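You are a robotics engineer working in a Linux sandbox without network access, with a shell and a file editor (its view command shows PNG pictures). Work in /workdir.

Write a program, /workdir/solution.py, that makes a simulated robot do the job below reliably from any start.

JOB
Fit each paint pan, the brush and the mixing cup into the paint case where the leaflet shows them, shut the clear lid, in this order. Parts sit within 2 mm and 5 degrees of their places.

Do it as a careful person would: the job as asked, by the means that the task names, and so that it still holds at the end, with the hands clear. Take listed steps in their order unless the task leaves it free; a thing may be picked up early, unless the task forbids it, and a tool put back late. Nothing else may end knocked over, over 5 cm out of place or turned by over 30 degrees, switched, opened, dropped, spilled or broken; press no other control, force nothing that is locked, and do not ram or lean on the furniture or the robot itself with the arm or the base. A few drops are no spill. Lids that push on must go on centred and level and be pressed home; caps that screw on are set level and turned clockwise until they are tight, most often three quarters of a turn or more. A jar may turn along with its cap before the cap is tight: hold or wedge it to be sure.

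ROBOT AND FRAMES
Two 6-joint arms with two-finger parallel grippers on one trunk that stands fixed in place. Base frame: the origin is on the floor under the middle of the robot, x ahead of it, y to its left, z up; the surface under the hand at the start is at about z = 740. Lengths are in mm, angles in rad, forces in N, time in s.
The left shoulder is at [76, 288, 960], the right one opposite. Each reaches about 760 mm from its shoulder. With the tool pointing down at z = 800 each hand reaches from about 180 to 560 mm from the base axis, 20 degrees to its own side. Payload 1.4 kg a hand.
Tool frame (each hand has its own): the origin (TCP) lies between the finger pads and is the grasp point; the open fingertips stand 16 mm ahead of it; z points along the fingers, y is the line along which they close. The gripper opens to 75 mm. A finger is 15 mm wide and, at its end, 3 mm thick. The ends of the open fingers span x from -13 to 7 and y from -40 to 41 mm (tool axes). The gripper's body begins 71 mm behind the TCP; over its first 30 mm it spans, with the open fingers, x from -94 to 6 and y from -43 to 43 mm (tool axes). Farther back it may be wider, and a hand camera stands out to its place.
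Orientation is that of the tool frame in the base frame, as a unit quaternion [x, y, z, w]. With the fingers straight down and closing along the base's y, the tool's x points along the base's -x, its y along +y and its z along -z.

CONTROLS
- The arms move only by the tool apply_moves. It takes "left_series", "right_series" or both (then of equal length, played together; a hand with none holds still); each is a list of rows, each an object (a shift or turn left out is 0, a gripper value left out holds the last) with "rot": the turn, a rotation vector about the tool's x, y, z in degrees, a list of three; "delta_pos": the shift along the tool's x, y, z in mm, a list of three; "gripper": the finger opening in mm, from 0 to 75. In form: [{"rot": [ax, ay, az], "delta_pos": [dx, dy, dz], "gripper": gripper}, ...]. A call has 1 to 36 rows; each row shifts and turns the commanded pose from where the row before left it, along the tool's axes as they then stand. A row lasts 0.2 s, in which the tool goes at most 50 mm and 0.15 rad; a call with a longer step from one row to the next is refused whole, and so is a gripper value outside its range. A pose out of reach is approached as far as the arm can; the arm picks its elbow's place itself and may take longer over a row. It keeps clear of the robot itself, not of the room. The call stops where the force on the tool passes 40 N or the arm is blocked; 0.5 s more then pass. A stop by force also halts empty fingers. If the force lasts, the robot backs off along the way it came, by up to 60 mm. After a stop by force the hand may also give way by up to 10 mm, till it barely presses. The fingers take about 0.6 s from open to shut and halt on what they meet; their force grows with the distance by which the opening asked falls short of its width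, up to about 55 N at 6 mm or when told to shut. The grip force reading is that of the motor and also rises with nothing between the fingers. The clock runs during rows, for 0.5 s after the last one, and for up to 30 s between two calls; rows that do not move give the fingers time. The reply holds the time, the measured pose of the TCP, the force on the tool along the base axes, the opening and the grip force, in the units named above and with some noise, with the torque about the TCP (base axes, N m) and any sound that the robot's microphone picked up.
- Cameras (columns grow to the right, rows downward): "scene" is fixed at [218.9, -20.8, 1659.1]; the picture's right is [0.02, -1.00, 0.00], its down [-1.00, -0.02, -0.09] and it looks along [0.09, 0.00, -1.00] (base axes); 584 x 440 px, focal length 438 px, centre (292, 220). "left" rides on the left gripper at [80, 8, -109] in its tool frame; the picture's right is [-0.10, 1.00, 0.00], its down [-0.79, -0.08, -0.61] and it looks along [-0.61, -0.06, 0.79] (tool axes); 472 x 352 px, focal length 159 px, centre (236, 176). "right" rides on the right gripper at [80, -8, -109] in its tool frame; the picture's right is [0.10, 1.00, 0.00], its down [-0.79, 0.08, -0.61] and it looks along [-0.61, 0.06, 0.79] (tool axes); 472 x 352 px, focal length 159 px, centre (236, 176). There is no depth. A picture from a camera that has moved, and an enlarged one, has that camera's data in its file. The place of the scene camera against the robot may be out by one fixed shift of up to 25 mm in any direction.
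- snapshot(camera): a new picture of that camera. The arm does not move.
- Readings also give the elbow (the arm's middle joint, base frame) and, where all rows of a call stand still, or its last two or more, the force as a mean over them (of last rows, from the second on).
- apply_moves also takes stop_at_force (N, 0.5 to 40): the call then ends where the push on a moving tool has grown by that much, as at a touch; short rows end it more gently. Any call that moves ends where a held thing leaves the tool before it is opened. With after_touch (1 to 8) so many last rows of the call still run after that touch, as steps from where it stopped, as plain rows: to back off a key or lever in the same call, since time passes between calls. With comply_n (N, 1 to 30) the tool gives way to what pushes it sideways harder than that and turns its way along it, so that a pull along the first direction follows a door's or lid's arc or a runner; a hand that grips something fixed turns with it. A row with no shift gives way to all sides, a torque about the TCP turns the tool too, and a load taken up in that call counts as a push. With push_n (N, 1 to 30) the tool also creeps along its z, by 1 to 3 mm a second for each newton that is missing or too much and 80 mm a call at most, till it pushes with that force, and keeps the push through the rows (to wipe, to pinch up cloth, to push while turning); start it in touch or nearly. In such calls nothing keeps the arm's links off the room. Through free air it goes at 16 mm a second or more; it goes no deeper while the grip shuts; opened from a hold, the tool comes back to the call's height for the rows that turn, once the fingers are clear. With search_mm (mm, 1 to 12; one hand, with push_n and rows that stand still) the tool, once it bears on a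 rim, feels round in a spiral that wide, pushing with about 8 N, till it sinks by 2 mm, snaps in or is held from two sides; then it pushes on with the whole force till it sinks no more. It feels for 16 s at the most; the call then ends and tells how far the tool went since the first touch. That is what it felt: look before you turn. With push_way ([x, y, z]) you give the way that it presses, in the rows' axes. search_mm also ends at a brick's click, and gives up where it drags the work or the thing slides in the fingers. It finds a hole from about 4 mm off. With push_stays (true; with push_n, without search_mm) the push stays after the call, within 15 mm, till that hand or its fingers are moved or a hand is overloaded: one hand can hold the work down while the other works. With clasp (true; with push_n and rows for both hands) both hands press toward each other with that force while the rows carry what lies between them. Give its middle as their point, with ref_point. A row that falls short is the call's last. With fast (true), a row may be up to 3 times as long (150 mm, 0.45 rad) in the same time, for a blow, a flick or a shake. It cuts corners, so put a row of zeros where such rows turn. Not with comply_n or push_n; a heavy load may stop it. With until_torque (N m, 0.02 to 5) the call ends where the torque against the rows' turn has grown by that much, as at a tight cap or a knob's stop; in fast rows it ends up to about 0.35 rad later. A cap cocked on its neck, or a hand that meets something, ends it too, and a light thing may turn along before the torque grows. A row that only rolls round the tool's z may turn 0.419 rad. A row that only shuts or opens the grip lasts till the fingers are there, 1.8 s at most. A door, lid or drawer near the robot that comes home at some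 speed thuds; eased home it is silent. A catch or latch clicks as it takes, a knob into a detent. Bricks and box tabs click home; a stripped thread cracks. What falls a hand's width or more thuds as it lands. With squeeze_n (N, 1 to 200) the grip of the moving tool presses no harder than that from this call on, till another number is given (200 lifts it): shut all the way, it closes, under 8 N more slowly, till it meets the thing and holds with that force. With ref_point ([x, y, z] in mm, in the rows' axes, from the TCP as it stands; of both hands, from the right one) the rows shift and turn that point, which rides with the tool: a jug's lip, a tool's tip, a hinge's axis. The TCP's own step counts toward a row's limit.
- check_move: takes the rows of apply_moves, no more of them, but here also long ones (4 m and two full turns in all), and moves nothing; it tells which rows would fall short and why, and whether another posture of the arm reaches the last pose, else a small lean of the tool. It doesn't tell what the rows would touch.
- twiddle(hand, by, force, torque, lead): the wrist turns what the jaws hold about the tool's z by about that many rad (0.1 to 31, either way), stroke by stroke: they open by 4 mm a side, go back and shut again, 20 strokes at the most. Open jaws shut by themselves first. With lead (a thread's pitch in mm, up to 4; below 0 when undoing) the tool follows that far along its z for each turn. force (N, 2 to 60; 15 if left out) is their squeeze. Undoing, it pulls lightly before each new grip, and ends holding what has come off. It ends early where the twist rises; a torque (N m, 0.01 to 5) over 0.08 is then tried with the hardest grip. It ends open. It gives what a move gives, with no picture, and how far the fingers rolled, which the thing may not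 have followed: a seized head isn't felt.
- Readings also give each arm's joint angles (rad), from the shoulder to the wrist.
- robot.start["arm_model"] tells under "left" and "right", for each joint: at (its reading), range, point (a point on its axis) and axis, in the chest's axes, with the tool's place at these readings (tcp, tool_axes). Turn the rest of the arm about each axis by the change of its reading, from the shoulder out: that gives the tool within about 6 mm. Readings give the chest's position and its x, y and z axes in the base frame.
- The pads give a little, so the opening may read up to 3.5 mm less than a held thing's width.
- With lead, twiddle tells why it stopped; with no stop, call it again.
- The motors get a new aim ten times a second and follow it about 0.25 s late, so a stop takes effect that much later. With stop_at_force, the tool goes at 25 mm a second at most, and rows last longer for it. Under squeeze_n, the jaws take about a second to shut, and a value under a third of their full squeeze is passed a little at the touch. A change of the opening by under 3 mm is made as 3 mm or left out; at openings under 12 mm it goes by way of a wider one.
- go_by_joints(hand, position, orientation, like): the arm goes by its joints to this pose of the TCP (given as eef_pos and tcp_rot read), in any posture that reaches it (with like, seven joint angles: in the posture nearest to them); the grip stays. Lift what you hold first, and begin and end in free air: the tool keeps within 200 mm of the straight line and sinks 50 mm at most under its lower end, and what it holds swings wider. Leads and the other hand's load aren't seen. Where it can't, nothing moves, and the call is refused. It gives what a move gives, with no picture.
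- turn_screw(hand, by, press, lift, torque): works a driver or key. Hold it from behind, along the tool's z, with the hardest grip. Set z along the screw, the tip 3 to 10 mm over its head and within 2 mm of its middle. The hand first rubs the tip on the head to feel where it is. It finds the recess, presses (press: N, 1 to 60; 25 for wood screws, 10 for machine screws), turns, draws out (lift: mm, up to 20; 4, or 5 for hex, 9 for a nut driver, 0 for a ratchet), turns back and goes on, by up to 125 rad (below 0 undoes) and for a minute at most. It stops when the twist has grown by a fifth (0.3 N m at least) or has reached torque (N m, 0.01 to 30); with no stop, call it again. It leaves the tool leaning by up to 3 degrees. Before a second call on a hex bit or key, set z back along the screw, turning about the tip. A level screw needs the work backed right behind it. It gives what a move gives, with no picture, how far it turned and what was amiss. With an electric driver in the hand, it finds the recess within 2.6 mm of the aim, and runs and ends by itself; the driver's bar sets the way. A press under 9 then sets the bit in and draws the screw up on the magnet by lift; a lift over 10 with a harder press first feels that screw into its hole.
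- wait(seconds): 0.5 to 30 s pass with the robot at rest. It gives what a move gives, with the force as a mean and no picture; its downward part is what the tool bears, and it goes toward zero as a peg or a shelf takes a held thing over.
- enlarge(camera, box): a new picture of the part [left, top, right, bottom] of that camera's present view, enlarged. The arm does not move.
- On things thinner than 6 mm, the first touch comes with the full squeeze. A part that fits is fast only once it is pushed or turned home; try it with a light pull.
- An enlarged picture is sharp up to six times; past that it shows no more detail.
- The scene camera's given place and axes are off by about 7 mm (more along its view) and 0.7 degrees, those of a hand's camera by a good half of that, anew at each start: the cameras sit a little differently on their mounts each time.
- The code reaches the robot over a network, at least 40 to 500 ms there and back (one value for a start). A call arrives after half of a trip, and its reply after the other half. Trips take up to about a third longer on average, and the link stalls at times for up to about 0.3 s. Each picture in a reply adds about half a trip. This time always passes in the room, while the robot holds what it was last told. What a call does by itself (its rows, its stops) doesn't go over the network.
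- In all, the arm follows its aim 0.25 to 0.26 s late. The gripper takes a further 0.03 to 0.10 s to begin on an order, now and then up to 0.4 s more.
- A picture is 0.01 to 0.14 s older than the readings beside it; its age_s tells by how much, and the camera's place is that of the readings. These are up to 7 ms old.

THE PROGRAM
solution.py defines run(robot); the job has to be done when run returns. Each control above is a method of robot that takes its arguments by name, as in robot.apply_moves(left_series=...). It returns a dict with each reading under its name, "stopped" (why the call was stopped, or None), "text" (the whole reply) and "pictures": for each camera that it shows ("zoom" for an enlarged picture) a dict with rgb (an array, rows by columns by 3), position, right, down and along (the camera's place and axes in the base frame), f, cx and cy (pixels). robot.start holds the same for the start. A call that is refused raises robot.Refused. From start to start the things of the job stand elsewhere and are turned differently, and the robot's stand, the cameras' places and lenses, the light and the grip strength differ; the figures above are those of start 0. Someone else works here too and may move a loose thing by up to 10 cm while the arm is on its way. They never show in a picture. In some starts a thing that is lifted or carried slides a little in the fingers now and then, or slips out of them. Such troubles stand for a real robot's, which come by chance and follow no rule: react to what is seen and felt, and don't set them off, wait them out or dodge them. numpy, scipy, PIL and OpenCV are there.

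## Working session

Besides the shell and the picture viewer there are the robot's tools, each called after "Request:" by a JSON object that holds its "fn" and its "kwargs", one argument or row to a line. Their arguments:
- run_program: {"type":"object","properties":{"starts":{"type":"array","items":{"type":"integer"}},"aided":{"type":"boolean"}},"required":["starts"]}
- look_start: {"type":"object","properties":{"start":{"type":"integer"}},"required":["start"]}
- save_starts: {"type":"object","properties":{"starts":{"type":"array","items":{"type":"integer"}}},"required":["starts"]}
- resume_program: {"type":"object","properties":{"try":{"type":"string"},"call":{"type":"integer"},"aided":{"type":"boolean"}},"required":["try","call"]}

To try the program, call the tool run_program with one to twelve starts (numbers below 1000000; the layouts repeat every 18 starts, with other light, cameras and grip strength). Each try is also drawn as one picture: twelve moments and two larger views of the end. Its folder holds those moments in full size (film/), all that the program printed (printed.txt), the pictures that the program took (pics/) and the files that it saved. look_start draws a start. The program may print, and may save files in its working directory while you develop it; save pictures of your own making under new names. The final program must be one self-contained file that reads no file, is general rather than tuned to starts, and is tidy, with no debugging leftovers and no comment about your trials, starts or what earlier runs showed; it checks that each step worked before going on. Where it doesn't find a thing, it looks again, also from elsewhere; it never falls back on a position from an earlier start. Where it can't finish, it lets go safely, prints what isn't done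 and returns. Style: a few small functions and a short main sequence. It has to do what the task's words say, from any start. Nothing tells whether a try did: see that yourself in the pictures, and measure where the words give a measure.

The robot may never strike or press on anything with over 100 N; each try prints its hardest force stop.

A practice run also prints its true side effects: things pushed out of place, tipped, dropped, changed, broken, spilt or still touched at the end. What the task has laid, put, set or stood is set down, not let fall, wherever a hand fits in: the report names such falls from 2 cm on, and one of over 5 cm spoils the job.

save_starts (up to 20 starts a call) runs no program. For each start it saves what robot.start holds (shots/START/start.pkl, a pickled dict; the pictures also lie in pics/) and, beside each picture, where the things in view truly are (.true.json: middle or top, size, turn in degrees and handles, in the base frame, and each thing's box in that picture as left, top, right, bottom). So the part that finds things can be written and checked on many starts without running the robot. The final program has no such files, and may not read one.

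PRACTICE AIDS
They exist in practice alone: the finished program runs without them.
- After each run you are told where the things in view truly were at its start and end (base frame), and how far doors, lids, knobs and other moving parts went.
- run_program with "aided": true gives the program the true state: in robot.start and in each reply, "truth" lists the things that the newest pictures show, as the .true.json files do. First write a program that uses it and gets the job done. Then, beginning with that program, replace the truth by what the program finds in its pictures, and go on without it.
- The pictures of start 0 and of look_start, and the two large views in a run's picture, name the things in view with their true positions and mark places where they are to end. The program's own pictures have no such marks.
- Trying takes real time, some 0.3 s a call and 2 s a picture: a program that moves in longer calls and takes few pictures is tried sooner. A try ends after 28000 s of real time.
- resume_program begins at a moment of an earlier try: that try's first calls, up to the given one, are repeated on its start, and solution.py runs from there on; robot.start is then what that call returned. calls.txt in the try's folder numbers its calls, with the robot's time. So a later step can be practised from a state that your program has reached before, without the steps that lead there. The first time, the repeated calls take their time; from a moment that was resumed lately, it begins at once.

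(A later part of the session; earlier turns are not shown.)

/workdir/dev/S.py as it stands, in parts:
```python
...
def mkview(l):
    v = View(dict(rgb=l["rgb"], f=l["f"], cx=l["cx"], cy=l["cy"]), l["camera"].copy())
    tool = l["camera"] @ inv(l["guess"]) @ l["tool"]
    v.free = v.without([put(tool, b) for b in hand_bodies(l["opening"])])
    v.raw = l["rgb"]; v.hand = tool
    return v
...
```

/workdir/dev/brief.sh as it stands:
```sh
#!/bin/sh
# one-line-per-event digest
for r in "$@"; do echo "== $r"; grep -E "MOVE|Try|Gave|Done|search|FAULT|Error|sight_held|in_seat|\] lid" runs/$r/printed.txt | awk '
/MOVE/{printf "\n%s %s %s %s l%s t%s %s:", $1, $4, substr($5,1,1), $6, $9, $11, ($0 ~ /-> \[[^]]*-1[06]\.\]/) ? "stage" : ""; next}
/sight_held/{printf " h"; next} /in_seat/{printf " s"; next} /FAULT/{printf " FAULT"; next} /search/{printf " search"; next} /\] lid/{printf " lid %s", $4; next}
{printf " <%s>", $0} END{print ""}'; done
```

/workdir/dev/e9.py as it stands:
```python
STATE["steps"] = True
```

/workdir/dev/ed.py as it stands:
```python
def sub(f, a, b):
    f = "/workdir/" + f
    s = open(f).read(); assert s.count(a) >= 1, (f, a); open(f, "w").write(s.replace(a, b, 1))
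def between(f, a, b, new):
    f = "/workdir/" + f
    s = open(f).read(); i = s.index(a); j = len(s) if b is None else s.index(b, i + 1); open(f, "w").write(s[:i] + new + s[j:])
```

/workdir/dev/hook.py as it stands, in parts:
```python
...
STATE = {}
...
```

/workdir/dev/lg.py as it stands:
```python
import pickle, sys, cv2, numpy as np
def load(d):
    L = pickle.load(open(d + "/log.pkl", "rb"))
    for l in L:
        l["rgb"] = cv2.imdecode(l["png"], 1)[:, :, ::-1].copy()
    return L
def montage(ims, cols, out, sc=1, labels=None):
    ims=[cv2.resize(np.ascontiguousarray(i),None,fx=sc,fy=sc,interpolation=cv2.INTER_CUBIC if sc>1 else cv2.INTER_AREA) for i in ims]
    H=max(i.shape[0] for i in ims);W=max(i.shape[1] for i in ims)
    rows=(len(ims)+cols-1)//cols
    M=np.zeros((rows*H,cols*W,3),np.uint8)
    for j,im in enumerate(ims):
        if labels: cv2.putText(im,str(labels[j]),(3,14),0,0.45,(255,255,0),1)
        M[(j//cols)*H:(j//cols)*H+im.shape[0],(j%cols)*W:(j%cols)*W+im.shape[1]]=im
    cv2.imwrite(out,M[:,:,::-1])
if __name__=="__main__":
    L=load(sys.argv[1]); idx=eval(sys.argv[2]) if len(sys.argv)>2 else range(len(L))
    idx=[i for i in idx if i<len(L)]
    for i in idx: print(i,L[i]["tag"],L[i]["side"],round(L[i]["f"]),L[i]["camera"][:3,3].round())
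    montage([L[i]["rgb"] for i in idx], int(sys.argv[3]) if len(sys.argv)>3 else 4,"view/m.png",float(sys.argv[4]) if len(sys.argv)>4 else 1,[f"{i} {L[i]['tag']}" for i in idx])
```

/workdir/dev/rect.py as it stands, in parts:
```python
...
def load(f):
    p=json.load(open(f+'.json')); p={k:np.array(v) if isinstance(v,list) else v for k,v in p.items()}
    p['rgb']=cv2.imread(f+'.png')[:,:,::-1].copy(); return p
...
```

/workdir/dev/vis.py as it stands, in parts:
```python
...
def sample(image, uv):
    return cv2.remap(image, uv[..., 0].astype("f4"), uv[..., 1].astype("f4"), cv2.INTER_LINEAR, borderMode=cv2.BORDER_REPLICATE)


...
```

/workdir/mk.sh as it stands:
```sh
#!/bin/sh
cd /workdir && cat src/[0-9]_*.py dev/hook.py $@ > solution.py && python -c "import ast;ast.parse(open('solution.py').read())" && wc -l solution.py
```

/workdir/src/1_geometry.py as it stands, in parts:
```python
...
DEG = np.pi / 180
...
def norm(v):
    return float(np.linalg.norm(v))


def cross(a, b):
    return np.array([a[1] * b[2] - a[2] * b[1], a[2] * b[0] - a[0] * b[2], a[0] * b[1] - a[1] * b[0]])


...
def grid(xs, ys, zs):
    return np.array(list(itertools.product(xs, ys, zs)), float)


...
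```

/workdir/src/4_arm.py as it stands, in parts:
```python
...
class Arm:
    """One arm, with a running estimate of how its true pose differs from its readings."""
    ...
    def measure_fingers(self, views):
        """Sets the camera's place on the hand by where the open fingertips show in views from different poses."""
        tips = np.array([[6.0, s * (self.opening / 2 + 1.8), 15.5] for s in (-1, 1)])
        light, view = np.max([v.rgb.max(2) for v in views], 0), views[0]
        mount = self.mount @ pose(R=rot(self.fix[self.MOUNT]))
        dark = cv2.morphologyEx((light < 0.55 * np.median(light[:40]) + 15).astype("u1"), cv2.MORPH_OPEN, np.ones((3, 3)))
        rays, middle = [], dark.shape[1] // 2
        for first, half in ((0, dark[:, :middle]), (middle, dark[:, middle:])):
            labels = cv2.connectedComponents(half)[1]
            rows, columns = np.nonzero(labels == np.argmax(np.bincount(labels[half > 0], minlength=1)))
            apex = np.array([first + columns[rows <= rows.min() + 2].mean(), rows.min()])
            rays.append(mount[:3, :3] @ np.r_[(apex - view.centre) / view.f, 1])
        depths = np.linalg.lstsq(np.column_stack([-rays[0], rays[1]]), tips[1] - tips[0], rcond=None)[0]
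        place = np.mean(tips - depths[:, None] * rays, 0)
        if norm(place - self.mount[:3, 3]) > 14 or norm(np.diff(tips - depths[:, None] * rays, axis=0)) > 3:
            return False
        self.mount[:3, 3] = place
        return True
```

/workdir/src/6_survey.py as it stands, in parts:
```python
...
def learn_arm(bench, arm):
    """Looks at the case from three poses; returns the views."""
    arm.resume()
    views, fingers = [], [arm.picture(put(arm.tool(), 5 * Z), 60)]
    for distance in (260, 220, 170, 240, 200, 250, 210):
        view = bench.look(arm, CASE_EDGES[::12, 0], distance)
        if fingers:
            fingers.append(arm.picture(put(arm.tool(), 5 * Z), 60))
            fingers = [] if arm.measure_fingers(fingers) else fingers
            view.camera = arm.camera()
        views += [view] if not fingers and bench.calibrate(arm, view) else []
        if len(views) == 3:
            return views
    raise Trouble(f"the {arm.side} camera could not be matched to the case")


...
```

View /workdir/view/m.png

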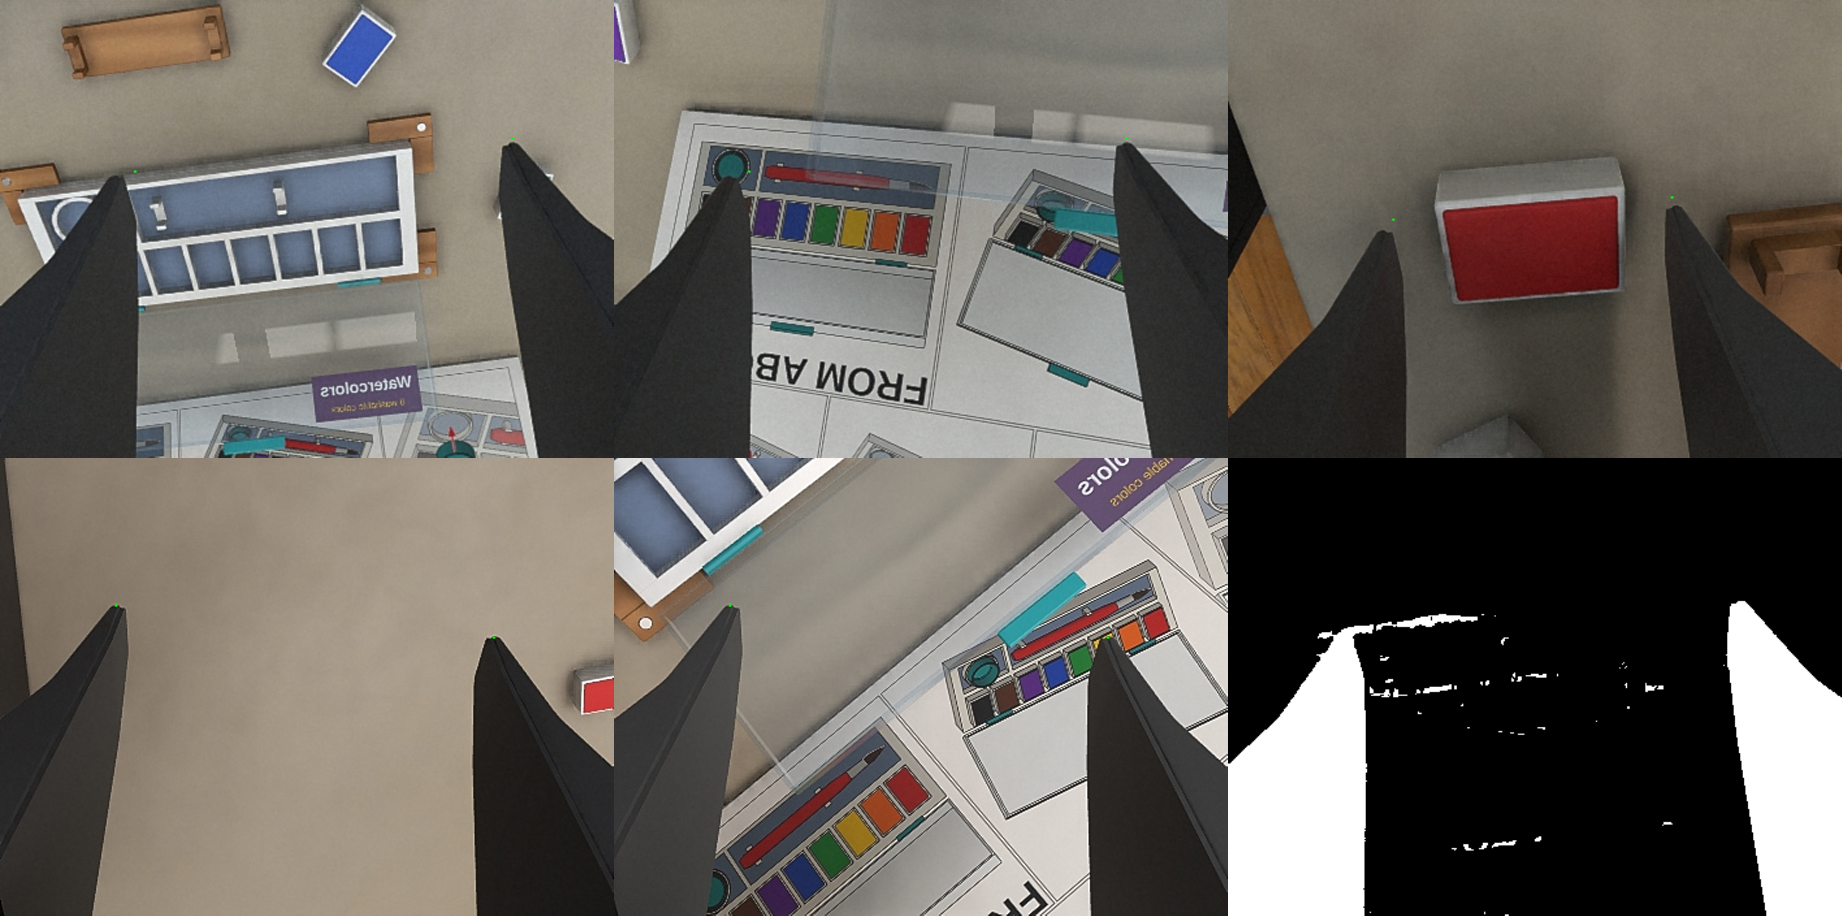

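```bash
cd /workdir && cat > /tmp/c.py <<'EOF'
exec(open('/workdir/dev/S.py').read())
crops=[];labs=[]
for run in sorted(glob.glob('runs/02[3-7]_*')+glob.glob('runs/01[789]_*')):
    try: L=pickle.load(open(run+'/log.pkl','rb'))[:14]
    except Exception: continue
    for side in('left','right'):
        F=[l for l in L if l['tag'].endswith('learn_arm') and l['side']==side]
        for l in F: l['rgb']=cv2.imdecode(l['png'],1)[:,:,::-1].copy()
        light=np.max([mkview(l).rgb.max(2) for l in F],0); thr=0.55*np.median(light[:40])+15
        dark=cv2.morphologyEx((light<thr).astype('u1'),cv2.MORPH_OPEN,np.ones((3,3))); middle=dark.shape[1]//2; out=[]
        for first,half in((0,dark[:,:middle]),(middle,dark[:,middle:])):
            labels=cv2.connectedComponents(half)[1]
            rows,columns=np.nonzero(labels==np.argmax(np.bincount(labels[half>0],minlength=1)))
            apex=np.array([first+columns[rows<=rows.min()+2].mean(),rows.min()])
            around=sample(light,(apex+np.r_[grid(range(-12,13,3),[-4,-8],[0]),grid([-15,15],[0,3],[0])][:,:2])[None])
            x,y=apex.round().astype(int)
            c=np.dstack([light[y-20:y+30,x-25:x+25]]*3).astype('u1'); c[20,25]=(0,255,0); crops.append(c); labs.append(f"{run.split('start')[1]}{side[0]} {around.min()/thr:.2f}")
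montage(crops,14,'view/m.png',2.2,labs)
EOF
python /tmp/c.py
```

```text
(no output)
```

View /workdir/view/m.png

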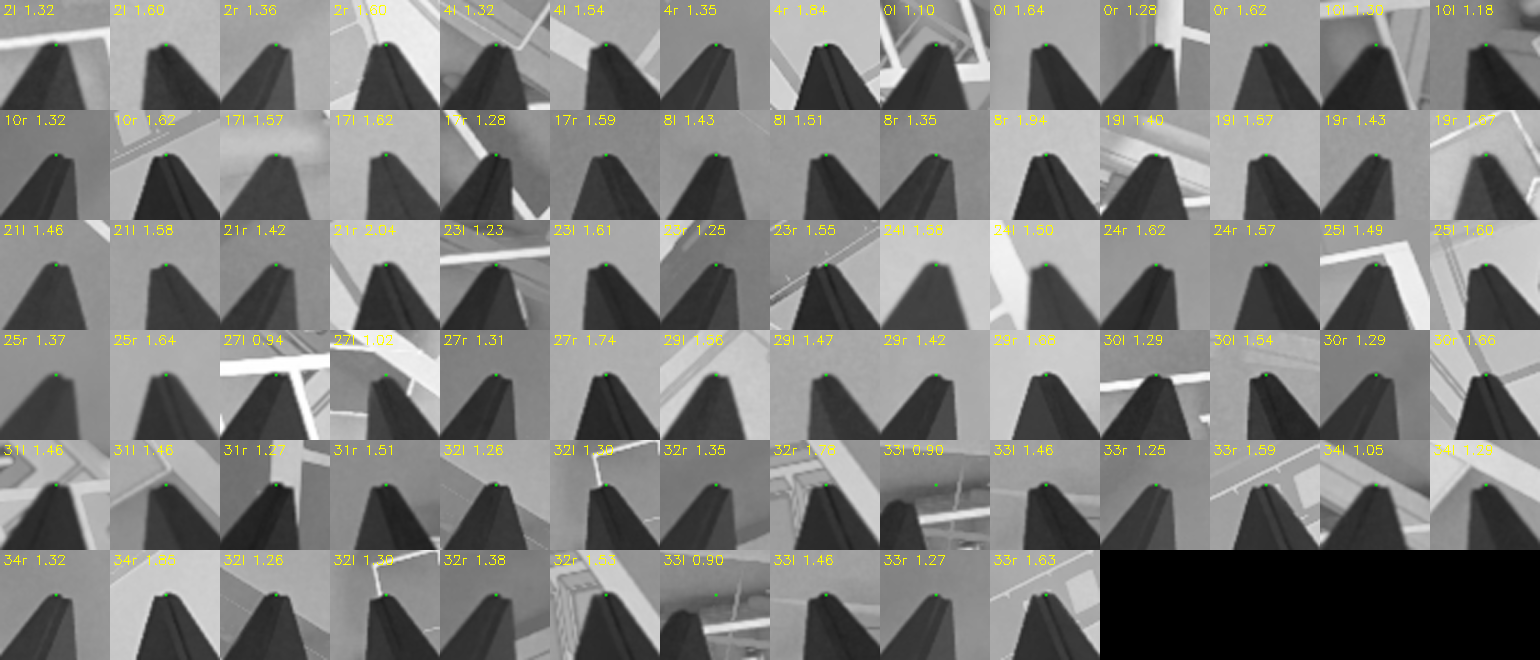

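```bash
cd /workdir && sed -i 's|{around.min()/thr:.2f}|{around.min()/light[y+6,x]:.1f}|; s|^montage.*|print(sorted(labs,key=lambda s:float(s.split()[1]))[:12])|' /tmp/c.py && python /tmp/c.py; cat > /tmp/p.py <<'EOF'
exec(open('dev/ed.py').read())
sub('src/4_arm.py', '''            rays.append(mount''', '''            around = sample(light, apex + np.r_[grid(range(-12, 13, 3), [-4, -8], [0]), grid([-15, 15], [0, 3], [0])][None, :, :2])
            if around.min() < 1.5 * sample(light, apex + [[[0, 6]]]).max():
                return False
            rays.append(mount''')
sub('src/4_arm.py', '''by where the open fingertips show in views from different poses."""''', '''by the open fingertips, if they stand out in these views from different poses."""''')
sub('src/6_survey.py', '(260, 220, 170, 240, 200, 250, 210)', '(260, 220, 180) * 4')
EOF
python /tmp/p.py && ./mk.sh dev/e9.py
```

```text
['33l 0.9', '33l 0.9', '33r 1.9', '33r 2.0', '23r 2.2', '30r 2.2', '32r 2.2', '34l 2.2', '32r 2.2', '8r 2.3', '21r 2.3', '27l 2.3']
1608 solution.py
```

```bash
cd /workdir && cat > dev/e12.py <<'EOF'
STATE["steps"] = True
import builtins
_logf = open("log.txt", "w")
def print(*a):
    builtins.print(*a, file=_logf, flush=True)
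    if not str(a[0]).startswith("["): builtins.print(*a)
EOF
sed -i 's|runs/$r/printed.txt|$(ls runs/$r/log.txt runs/$r/printed.txt 2>/dev/null \| head -1)|' dev/brief.sh; cat > dev/odd.sh <<'EOF'
#!/bin/sh
# unusual events only
cd /workdir; dev/brief.sh $(cd runs; ls -d $1_*) | sed -E 's/( s){9,}/ s../; s/ <Done.*/ DONE/' | grep -vE ": h h s$|stage:$|^$" | cut -c1-170
EOF
chmod +x dev/odd.sh; ./mk.sh dev/e12.py; df -h /workdir | tail -1
```

```text
1613 solution.py
/dev/vda        252G  2.4G   79G   3% /
```

Request:
{"fn": "run_program", "kwargs": {
  "starts": [33,36,38,40,44,46,53,50]
}}

```text
start 33: the program ran to its end; ended at 960 s after 408 calls; force stops 0; side effects: none; picture: runs/028_start33/film.png
truly, at the start (base frame, mm): red paint pan middle [425.0, -189.0, 747.0], turned -162.0 degrees; orange paint pan middle [358.0, 406.0, 747.0], turned 133.0 degrees; yellow paint pan middle [438.0, -109.0, 747.0], turned 90.0 degrees; green paint pan middle [464.0, 288.0, 747.0], turned -108.0 degrees; blue paint pan middle [357.0, 195.0, 747.0], turned -133.0 degrees; purple paint pan middle [564.0, -149.0, 747.0], turned 76.0 degrees; brown paint pan middle [523.0, 386.0, 747.0], turned 33.0 degrees; black paint pan middle [270.0, 51.0, 747.0], turned 26.0 degrees; paint brush middle [316.0, -159.0, 746.0], turned -122.0 degrees; mixing cup middle [327.0, -26.0, 748.0], turned 164.0 degrees; clear lid middle [551.0, 100.0, 787.0], turned to 130.0 degrees (shut 0.0, open 130.0); paint case middle [465.0, 100.0, 749.0], turned -90.0 degrees
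truly, at the end (base frame, mm): red paint pan middle [486.0, 198.0, 756.0], turned -90.0 degrees; orange paint pan middle [486.0, 170.0, 756.0], turned 90.0 degrees; yellow paint pan middle [486.0, 141.0, 756.0], turned 90.0 degrees; green paint pan middle [485.0, 114.0, 756.0], turned 90.0 degrees; blue paint pan middle [485.0, 86.0, 756.0], turned 90.0 degrees; purple paint pan middle [485.0, 58.0, 756.0], turned 90.0 degrees; brown paint pan middle [485.0, 30.0, 756.0], turned -90.0 degrees; black paint pan middle [485.0, 2.0, 756.0], turned 90.0 degrees; paint brush middle [442.0, 128.0, 758.0], turned -90.0 degrees; mixing cup middle [442.0, 14.0, 757.0], turned 179.0 degrees; clear lid middle [464.0, 100.0, 765.0], turned to -0.0 degrees (shut 0.0, open 130.0); paint case middle [465.0, 100.0, 749.0], turned -90.0 degrees
truly, parts that move: clear lid turns from 0 (shut) to 130 (open) degrees: 130 at the start, -0 to 130 on the way, -0 at the end
Done: all parts are in their places and the lid is shut.

start 36: the program ran to its end; ended at 154 s after 55 calls; force stops 0; side effects: none; picture: runs/028_start36/film.png
truly, at the start (base frame, mm): red paint pan middle [510.0, -63.0, 747.0], turned -46.0 degrees; orange paint pan middle [537.0, 52.0, 747.0], turned -134.0 degrees; yellow paint pan middle [312.0, -233.0, 747.0], turned 64.0 degrees; green paint pan middle [301.0, 242.0, 747.0], turned 61.0 degrees; blue paint pan middle [512.0, 174.0, 747.0], turned -106.0 degrees; purple paint pan middle [322.0, -61.0, 747.0], turned 155.0 degrees; brown paint pan middle [231.0, -43.0, 747.0], turned 94.0 degrees; black paint pan middle [260.0, 80.0, 747.0], turned 101.0 degrees; paint brush middle [274.0, -171.0, 746.0], turned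 177.0 degrees; mixing cup middle [522.0, -199.0, 748.0], turned 110.0 degrees; clear lid middle [501.0, 0.0, 787.0], turned to 130.0 degrees (shut 0.0, open 130.0); paint case middle [415.0, 0.0, 749.0], turned -90.0 degrees; leaflet middle [684.0, 0.0, 873.0], turned -90.0 degrees
truly, at the end (base frame, mm): red paint pan middle [510.0, -63.0, 747.0], turned -46.0 degrees; orange paint pan middle [537.0, 52.0, 747.0], turned -134.0 degrees; yellow paint pan middle [312.0, -233.0, 747.0], turned 64.0 degrees; green paint pan middle [301.0, 242.0, 747.0], turned 61.0 degrees; blue paint pan middle [512.0, 174.0, 747.0], turned -106.0 degrees; purple paint pan middle [322.0, -61.0, 747.0], turned 155.0 degrees; brown paint pan middle [231.0, -43.0, 747.0], turned 94.0 degrees; black paint pan middle [260.0, 80.0, 747.0], turned 101.0 degrees; paint brush middle [274.0, -171.0, 746.0], turned 177.0 degrees; mixing cup middle [522.0, -199.0, 748.0], turned 110.0 degrees; clear lid middle [501.0, 0.0, 787.0], turned to 130.0 degrees (shut 0.0, open 130.0)
truly, parts that move: clear lid turns from 0 (shut) to 130 (open) degrees: 130 at the start, 130 to 130 on the way, 130 at the end
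Gave up: the right camera could not be matched to the case. Not done: red, orange, yellow, green, blue, purple, brown, black, brush, cup, lid.

start 38: the program ran to its end; ended at 1065 s after 404 calls; force stops 0; side effects: none; picture: runs/028_start38/film.png
truly, at the start (base frame, mm): red paint pan middle [228.0, 178.0, 747.0], turned 28.0 degrees; orange paint pan middle [367.0, 303.0, 747.0], turned 79.0 degrees; yellow paint pan middle [508.0, -58.0, 747.0], turned -94.0 degrees; green paint pan middle [283.0, 266.0, 747.0], turned 55.0 degrees; blue paint pan middle [488.0, 371.0, 747.0], turned -43.0 degrees; purple paint pan middle [379.0, -191.0, 747.0], turned 147.0 degrees; brown paint pan middle [213.0, 8.0, 747.0], turned 60.0 degrees; black paint pan middle [354.0, 450.0, 747.0], turned -80.0 degrees; paint brush middle [231.0, 427.0, 746.0], turned 112.0 degrees; mixing cup middle [318.0, -161.0, 748.0], turned 64.0 degrees; clear lid middle [501.0, 100.0, 787.0], turned to 130.0 degrees (shut 0.0, open 130.0); paint case middle [415.0, 100.0, 749.0], turned -90.0 degrees; leaflet middle [684.0, 100.0, 873.0], turned -90.0 degrees
truly, at the end (base frame, mm): red paint pan middle [435.0, 199.0, 756.0], turned -90.0 degrees; orange paint pan middle [435.0, 171.0, 756.0], turned -90.0 degrees; yellow paint pan middle [435.0, 142.0, 756.0], turned -90.0 degrees; green paint pan middle [434.0, 115.0, 756.0], turned -90.0 degrees; blue paint pan middle [434.0, 87.0, 756.0], turned -90.0 degrees; purple paint pan middle [434.0, 58.0, 756.0], turned 90.0 degrees; brown paint pan middle [434.0, 31.0, 756.0], turned -90.0 degrees; black paint pan middle [434.0, 3.0, 756.0], turned 90.0 degrees; paint brush middle [391.0, 128.0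, 758.0], turned -90.0 degrees; mixing cup middle [391.0, 14.0, 757.0], turned 28.0 degrees; clear lid middle [414.0, 100.0, 765.0], turned to -0.0 degrees (shut 0.0, open 130.0); paint case middle [414.0, 100.0, 749.0], turned -90.0 degrees
truly, parts that move: clear lid turns from 0 (shut) to 130 (open) degrees: 130 at the start, -0 to 130 on the way, -0 at the end
Done: all parts are in their places and the lid is shut.

start 40: the program ran to its end; ended at 861 s after 379 calls; force stops 0; side effects: none; picture: runs/028_start40/film.png
truly, at the start (base frame, mm): red paint pan middle [415.0, -240.0, 747.0], turned -28.0 degrees; orange paint pan middle [346.0, 118.0, 747.0], turned -9.0 degrees; yellow paint pan middle [402.0, -176.0, 747.0], turned -44.0 degrees; green paint pan middle [382.0, 26.0, 747.0], turned 139.0 degrees; blue paint pan middle [309.0, 211.0, 747.0], turned 37.0 degrees; purple paint pan middle [477.0, -303.0, 747.0], turned 7.0 degrees; brown paint pan middle [465.0, 193.0, 747.0], turned 41.0 degrees; black paint pan middle [397.0, 361.0, 747.0], turned -126.0 degrees; paint brush middle [572.0, -205.0, 746.0], turned 84.0 degrees; mixing cup middle [272.0, -121.0, 748.0], turned 94.0 degrees; clear lid middle [551.0, 0.0, 787.0], turned to 130.0 degrees (shut 0.0, open 130.0); paint case middle [465.0, 0.0, 749.0], turned -90.0 degrees; leaflet middle [717.0, 42.0, 873.0], turned -93.0 degrees
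truly, at the end (base frame, mm): red paint pan middle [485.0, 98.0, 756.0], turned 90.0 degrees; orange paint pan middle [484.0, 69.0, 756.0], turned -90.0 degrees; yellow paint pan middle [485.0, 41.0, 756.0], turned -90.0 degrees; green paint pan middle [485.0, 13.0, 756.0], turned 90.0 degrees; blue paint pan middle [485.0, -14.0, 756.0], turned -90.0 degrees; purple paint pan middle [485.0, -42.0, 756.0], turned 90.0 degrees; brown paint pan middle [485.0, -70.0, 756.0], turned -90.0 degrees; black paint pan middle [485.0, -99.0, 756.0], turned 89.0 degrees; paint brush middle [442.0, 29.0, 758.0], turned -90.0 degrees; mixing cup middle [441.0, -86.0, 757.0], turned 53.0 degrees; clear lid middle [464.0, -1.0, 765.0], turned to -0.0 degrees (shut 0.0, open 130.0)
truly, parts that move: clear lid turns from 0 (shut) to 130 (open) degrees: 130 at the start, -0 to 130 on the way, -0 at the end
Done: all parts are in their places and the lid is shut.

start 44: the program ran to its end; ended at 983 s after 410 calls; force stops 0; side effects: none; picture: runs/028_start44/film.png
truly, at the start (base frame, mm): red paint pan middle [471.0, -209.0, 747.0], turned -151.0 degrees; orange paint pan middle [340.0, 222.0, 747.0], turned -85.0 degrees; yellow paint pan middle [367.0, -271.0, 747.0], turned -174.0 degrees; green paint pan middle [225.0, 319.0, 747.0], turned -36.0 degrees; blue paint pan middle [348.0, 454.0, 747.0], turned -120.0 degrees; purple paint pan middle [224.0, 64.0, 747.0], turned 0.0 degrees; brown paint pan middle [210.0, 220.0, 747.0], turned -40.0 degrees; black paint pan middle [326.0, 363.0, 747.0], turned -90.0 degrees; paint brush middle [440.0, 293.0, 746.0], turned -60.0 degrees; mixing cup middle [289.0, -169.0, 748.0],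 turned 97.0 degrees; clear lid middle [501.0, 50.0, 787.0], turned to 130.0 degrees (shut 0.0, open 130.0); paint case middle [415.0, 50.0, 749.0], turned -90.0 degrees; leaflet middle [646.0, 99.0, 873.0], turned -91.0 degrees
truly, at the end (base frame, mm): red paint pan middle [434.0, 148.0, 756.0], turned 90.0 degrees; orange paint pan middle [435.0, 120.0, 756.0], turned -90.0 degrees; yellow paint pan middle [435.0, 92.0, 756.0], turned 90.0 degrees; green paint pan middle [434.0, 64.0, 756.0], turned -90.0 degrees; blue paint pan middle [434.0, 36.0, 756.0], turned 90.0 degrees; purple paint pan middle [434.0, 8.0, 756.0], turned 90.0 degrees; brown paint pan middle [435.0, -20.0, 756.0], turned 90.0 degrees; black paint pan middle [434.0, -48.0, 756.0], turned 90.0 degrees; paint brush middle [392.0, 78.0, 758.0], turned -90.0 degrees; mixing cup middle [391.0, -36.0, 757.0], turned 55.0 degrees; clear lid middle [414.0, 50.0, 765.0], turned to -0.0 degrees (shut 0.0, open 130.0); paint case middle [415.0, 50.0, 749.0], turned -90.0 degrees
truly, parts that move: clear lid turns from 0 (shut) to 130 (open) degrees: 130 at the start, -0 to 130 on the way, -0 at the end
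Done: all parts are in their places and the lid is shut.

start 46: the program ran to its end; ended at 1010 s after 410 calls; force stops 0; side effects: none; picture: runs/028_start46/film.png
truly, at the start (base frame, mm): red paint pan middle [370.0, -3.0, 747.0], turned -177.0 degrees; orange paint pan middle [483.0, 336.0, 747.0], turned -148.0 degrees; yellow paint pan middle [310.0, -103.0, 747.0], turned -5.0 degrees; green paint pan middle [282.0, 312.0, 747.0], turned -27.0 degrees; blue paint pan middle [305.0, 175.0, 747.0], turned -154.0 degrees; purple paint pan middle [406.0, -227.0, 747.0], turned 74.0 degrees; brown paint pan middle [290.0, 76.0, 747.0], turned 98.0 degrees; black paint pan middle [380.0, 231.0, 747.0], turned 81.0 degrees; paint brush middle [429.0, 378.0, 746.0], turned -55.0 degrees; mixing cup middle [566.0, -96.0, 748.0], turned -67.0 degrees; clear lid middle [551.0, 50.0, 787.0], turned to 130.0 degrees (shut 0.0, open 130.0); paint case middle [465.0, 50.0, 749.0], turned -90.0 degrees
truly, at the end (base frame, mm): red paint pan middle [484.0, 148.0, 756.0], turned 90.0 degrees; orange paint pan middle [484.0, 119.0, 756.0], turned 90.0 degrees; yellow paint pan middle [484.0, 92.0, 756.0], turned -90.0 degrees; green paint pan middle [484.0, 64.0, 756.0], turned 90.0 degrees; blue paint pan middle [484.0, 36.0, 756.0], turned 90.0 degrees; purple paint pan middle [484.0, 7.0, 756.0], turned 90.0 degrees; brown paint pan middle [484.0, -20.0, 756.0], turned 90.0 degrees; black paint pan middle [484.0, -48.0, 756.0], turned 90.0 degrees; paint brush middle [441.0, 77.0, 758.0], turned -90.0 degrees; mixing cup middle [441.0, -37.0, 757.0], turned 11.0 degrees; clear lid middle [464.0, 49.0, 765.0], turned to -0.0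 degrees (shut 0.0, open 130.0); paint case middle [465.0, 49.0, 749.0], turned -90.0 degrees
truly, parts that move: clear lid turns from 0 (shut) to 130 (open) degrees: 130 at the start, -0 to 130 on the way, -0 at the end
Done: all parts are in their places and the lid is shut.

start 53: the program ran to its end; ended at 1118 s after 430 calls; force stops 0; side effects: none; picture: runs/028_start53/film.png
truly, at the start (base frame, mm): red paint pan middle [633.0, -203.0, 747.0], turned 163.0 degrees; orange paint pan middle [415.0, 197.0, 747.0], turned -80.0 degrees; yellow paint pan middle [486.0, -123.0, 747.0], turned 175.0 degrees; green paint pan middle [602.0, 303.0, 747.0], turned 25.0 degrees; blue paint pan middle [429.0, 371.0, 747.0], turned 100.0 degrees; purple paint pan middle [389.0, 3.0, 747.0], turned -86.0 degrees; brown paint pan middle [518.0, 291.0, 747.0], turned 49.0 degrees; black paint pan middle [481.0, 165.0, 747.0], turned 45.0 degrees; paint brush middle [428.0, 283.0, 746.0], turned -35.0 degrees; mixing cup middle [718.0, -247.0, 748.0], turned 65.0 degrees; clear lid middle [651.0, 100.0, 787.0], turned to 130.0 degrees (shut 0.0, open 130.0)
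truly, at the end (base frame, mm): red paint pan middle [586.0, 198.0, 756.0], turned -90.0 degrees; orange paint pan middle [586.0, 170.0, 756.0], turned 90.0 degrees; yellow paint pan middle [586.0, 142.0, 756.0], turned 90.0 degrees; green paint pan middle [586.0, 114.0, 756.0], turned -90.0 degrees; blue paint pan middle [586.0, 86.0, 756.0], turned -90.0 degrees; purple paint pan middle [586.0, 58.0, 756.0], turned -90.0 degrees; brown paint pan middle [586.0, 30.0, 756.0], turned 90.0 degrees; black paint pan middle [586.0, 1.0, 756.0], turned 90.0 degrees; paint brush middle [543.0, 127.0, 758.0], turned -90.0 degrees; mixing cup middle [542.0, 13.0, 757.0], turned 85.0 degrees; clear lid middle [565.0, 99.0, 765.0], turned to -0.0 degrees (shut 0.0, open 130.0)
truly, parts that move: clear lid turns from 0 (shut) to 130 (open) degrees: 130 at the start, -0 to 130 on the way, -0 at the end
Done: all parts are in their places and the lid is shut.

start 50: the program ran to its end; ended at 857 s after 399 calls; force stops 0; side effects: none; picture: runs/028_start50/film.png
truly, at the start (base frame, mm): red paint pan middle [305.0, -52.0, 747.0], turned 31.0 degrees; orange paint pan middle [250.0, 296.0, 747.0], turned 83.0 degrees; yellow paint pan middle [425.0, -205.0, 747.0], turned -85.0 degrees; green paint pan middle [332.0, 160.0, 747.0], turned -80.0 degrees; blue paint pan middle [225.0, 180.0, 747.0], turned -57.0 degrees; purple paint pan middle [327.0, 20.0, 747.0], turned 162.0 degrees; brown paint pan middle [540.0, 340.0, 747.0], turned -22.0 degrees; black paint pan middle [487.0, 339.0, 747.0], turned -78.0 degrees; paint brush middle [297.0, -183.0, 746.0], turned -105.0 degrees; mixing cup middle [372.0, -139.0, 748.0], turned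 2.0 degrees; clear lid middle [501.0, 100.0, 787.0], turned to 130.0 degrees (shut 0.0, open 130.0); paint case middle [415.0, 100.0, 749.0], turned -90.0 degrees; leaflet middle [621.0, -29.0, 873.0], turned -101.0 degrees
truly, at the end (base frame, mm): red paint pan middle [434.0, 197.0, 756.0], turned 90.0 degrees; orange paint pan middle [434.0, 170.0, 756.0], turned -90.0 degrees; yellow paint pan middle [434.0, 141.0, 756.0], turned -90.0 degrees; green paint pan middle [434.0, 114.0, 756.0], turned -90.0 degrees; blue paint pan middle [434.0, 86.0, 756.0], turned -90.0 degrees; purple paint pan middle [434.0, 57.0, 756.0], turned 90.0 degrees; brown paint pan middle [434.0, 30.0, 756.0], turned -90.0 degrees; black paint pan middle [434.0, 2.0, 756.0], turned -90.0 degrees; paint brush middle [391.0, 128.0, 758.0], turned -90.0 degrees; mixing cup middle [391.0, 14.0, 757.0], turned -68.0 degrees; clear lid middle [413.0, 99.0, 765.0], turned to -0.0 degrees (shut 0.0, open 130.0); paint case middle [414.0, 99.0, 749.0], turned -90.0 degrees
truly, parts that move: clear lid turns from 0 (shut) to 130 (open) degrees: 130 at the start, 0 to 130 on the way, -0 at the end
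Done: all parts are in their places and the lid is shut.
```

```bash
cd /workdir; cut -c1-90 runs/028_start36/log.txt | head -9; cat > /tmp/c.py <<'EOF'
exec(open('/workdir/dev/S.py').read())
L=load('runs/028_start36')
F=[l for l in L if l['tag'].endswith('learn_arm') and l['side']=='right']
print(len(F), F[0]['mount'][:3,3])
ims=[F[0]['rgb']]
for n in (2,len(F)):
    light=np.max([mkview(l).rgb.max(2) for l in F[:n]],0)
    dark=(light < 0.55 * np.median(light[:40]) + 15).astype('u1')*255
    ims+=[np.dstack([light.astype('u1')]*3),np.dstack([dark]*3)]
ims.append([l for l in L if l['side']=='right' and 'look' in l['tag']][1]['rgb'])
montage(ims,3,'view/m.png',0.8)
EOF
python /tmp/c.py
```

```text
[12s #3]   fingers left True [0.32 1.81 1.15]
[12s #3]   cal left True [-4.4   2.91 -0.01 -0.34 -3.45  0.4 ]
[19s #4]   cal left True [-1.62  1.42  2.47 -0.1  -0.55 -0.33]
[45s #8]   fingers right False [0. 0. 0.]
[56s #10]   fingers right False [0. 0. 0.]
[64s #12]   fingers right False [0. 0. 0.]
[70s #14]   fingers right False [0. 0. 0.]
[78s #16]   fingers right False [0. 0. 0.]
[93s #18]   fingers right False [0. 0. 0.]
13 [  76.75   -7.28 -104.8 ]
```

View /workdir/view/m.png

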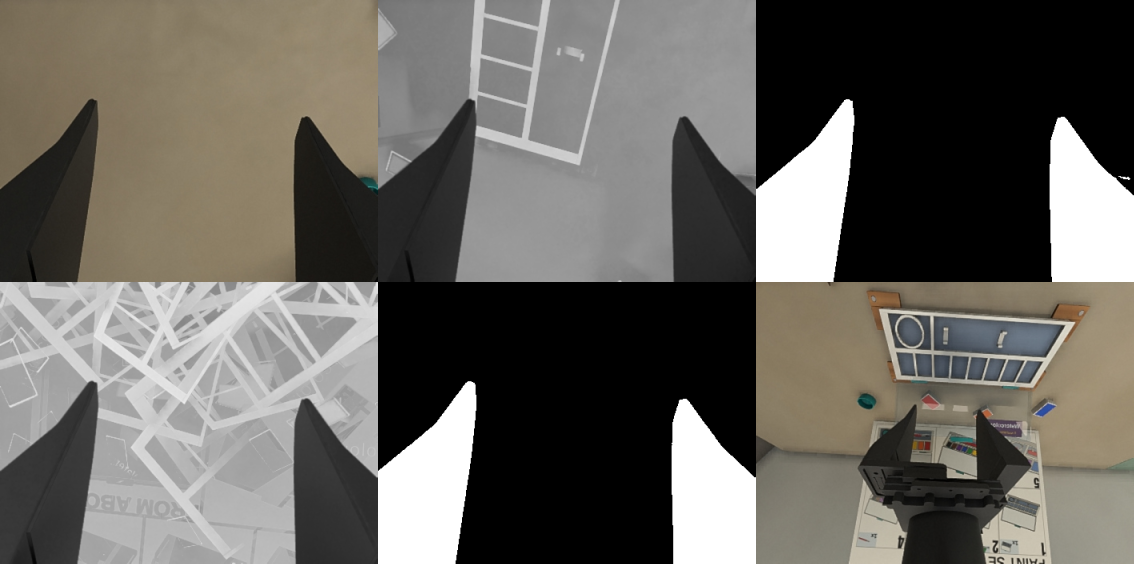

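```bash
cd /workdir && cat > /tmp/c.py <<'EOF'
exec(open('/workdir/dev/S.py').read())
out=[]
for run in sorted(glob.glob('runs/02[3-8]_*')):
    try: L=pickle.load(open(run+'/log.pkl','rb'))
    except Exception: continue
    for side in('left','right'):
        F=[l for l in L if l['tag'].endswith('learn_arm') and l['side']==side][:2]
        for l in F: l['rgb']=cv2.imdecode(l['png'],1)[:,:,::-1].copy()
        view=mkview(F[0]); mount=F[0]['mount']; tips=np.array([[6.0, s * (F[0]['opening'] / 2 + 1.8), 15.5] for s in (-1, 1)])
        light=np.max([mkview(l).rgb.max(2) for l in F],0); thr=0.55*np.median(light[:40])+15
        dark=cv2.morphologyEx((light<thr).astype('u1'),cv2.MORPH_OPEN,np.ones((3,3))); middle=dark.shape[1]//2; rays=[]
        for first,half in((0,dark[:,:middle]),(middle,dark[:,middle:])):
            labels=cv2.connectedComponents(half)[1]
            rows,columns=np.nonzero(labels==np.argmax(np.bincount(labels[half>0],minlength=1)))
            apex=np.array([first+columns[rows<=rows.min()+2].mean(),rows.min()])
            rays.append(mount[:3,:3]@np.r_[(apex-view.centre)/view.f,1])
        depths=np.linalg.lstsq(np.column_stack([-rays[0],rays[1]]),tips[1]-tips[0],rcond=None)[0]
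        place=np.mean(tips-depths[:,None]*rays,0); n=cross(*rays); n/=norm(n)
        last=[l for l in L if l['side']==side][-1]
        out.append((round(norm(np.diff(tips-depths[:,None]*rays,axis=0)),1),run.split('start')[1]+side[0],round(float(n[1]/DEG),1),round(norm(place-mount[:3,3]),1),(last['fix'][Arm.MOUNT]/DEG).round(1).tolist()))
for o in sorted(out)[-9:]: print(o)
print(np.std([o[2] for o in out]), sorted(o[3] for o in out)[-6:])
EOF
python /tmp/c.py; dev/odd.sh 028
```

```text
(0.7, '25l', 0.5, 3.6, [-0.1, 0.1, 0.6])
(0.7, '44l', 0.5, 6.4, [0.3, -0.0, -0.2])
(0.8, '17r', -0.6, 5.6, [-0.2, -0.2, -0.4])
(0.9, '21l', 0.7, 4.4, [-0.0, 0.1, 0.6])
(0.9, '53l', 0.6, 8.4, [0.1, -0.0, 0.4])
(1.2, '40l', -0.9, 4.0, [-0.1, 0.1, -1.2])
(1.9, '33l', -1.4, 7.9, [-0.4, 0.8, -0.7])
(2.0, '33l', -1.4, 7.1, [-0.4, 0.6, -0.3])
(2.0, '33l', -1.4, 7.1, [-0.1, 0.2, 0.2])
0.4666992176147526 [8.4, 8.4, 8.5, 8.5, 8.6, 15.7]
== 028_start33
 search
[719s brush l w12 l22 t-4 :
[730s brush l w12 l22 t-4 : h h s s
[813s cup l w32 l12 t7.5 : h h s.. lid 2.1 lid -0.4 DONE
== 028_start36
 <Gave up: the right camera could not be matched to the case. Not done: red, orange, yellow, green, blue, purple, brown, black, brush, cup, lid.>
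== 028_start38
 search
[803s brush l w12 l0 t-4 : h h h h s
[885s cup r w32 l0 t7.5 : h h s.. lid 2.0 lid -0.5 DONE
== 028_start40
[708s cup r w32 l0 t7.5 : h h s.. lid 2.2 lid -0.4 DONE
== 028_start44
 search
[826s cup r w32 l0 t7.5 : h h s.. lid 2.1 lid -0.4 DONE
== 028_start46
 search
[187s red l w36 l0 t7.5 : h h h h s
[628s brush l w12 l0 t-4 : h h s s
[676s brush l w12 l0 t-4 : h h s lid 2.1
[750s cup r w32 l22 t7.5 stage: lid 129.0
[852s cup r w32 l0 t7.5 : h h s.. lid 2.1 lid -0.6 DONE
== 028_start50
[250s yellow l w36 l12 t7.5 : h h h h s
[582s brush l w12 l22 t-4 : h h s s
[640s brush l w12 l0 t-4 : h h h h s
[688s cup r w32 l0 t7.5 : h h s.. lid 2.2 lid -0.4 DONE
== 028_start53
[747s black l w24 l36 t10.5 : h h s s
[823s brush l w12 l0 t-4 :
[962s cup r w32 l22 t7.5 : h h s.. lid 2.0 lid -0.5 DONE
```

```bash
cd /workdir && sed -i 's/norm(place - self.mount\[:3, 3\]) > 14/norm(place - self.mount[:3, 3]) > 30/' src/4_arm.py && grep -c "> 30 or" src/4_arm.py && ./mk.sh dev/e12.py
```

```text
1
1613 solution.py
```

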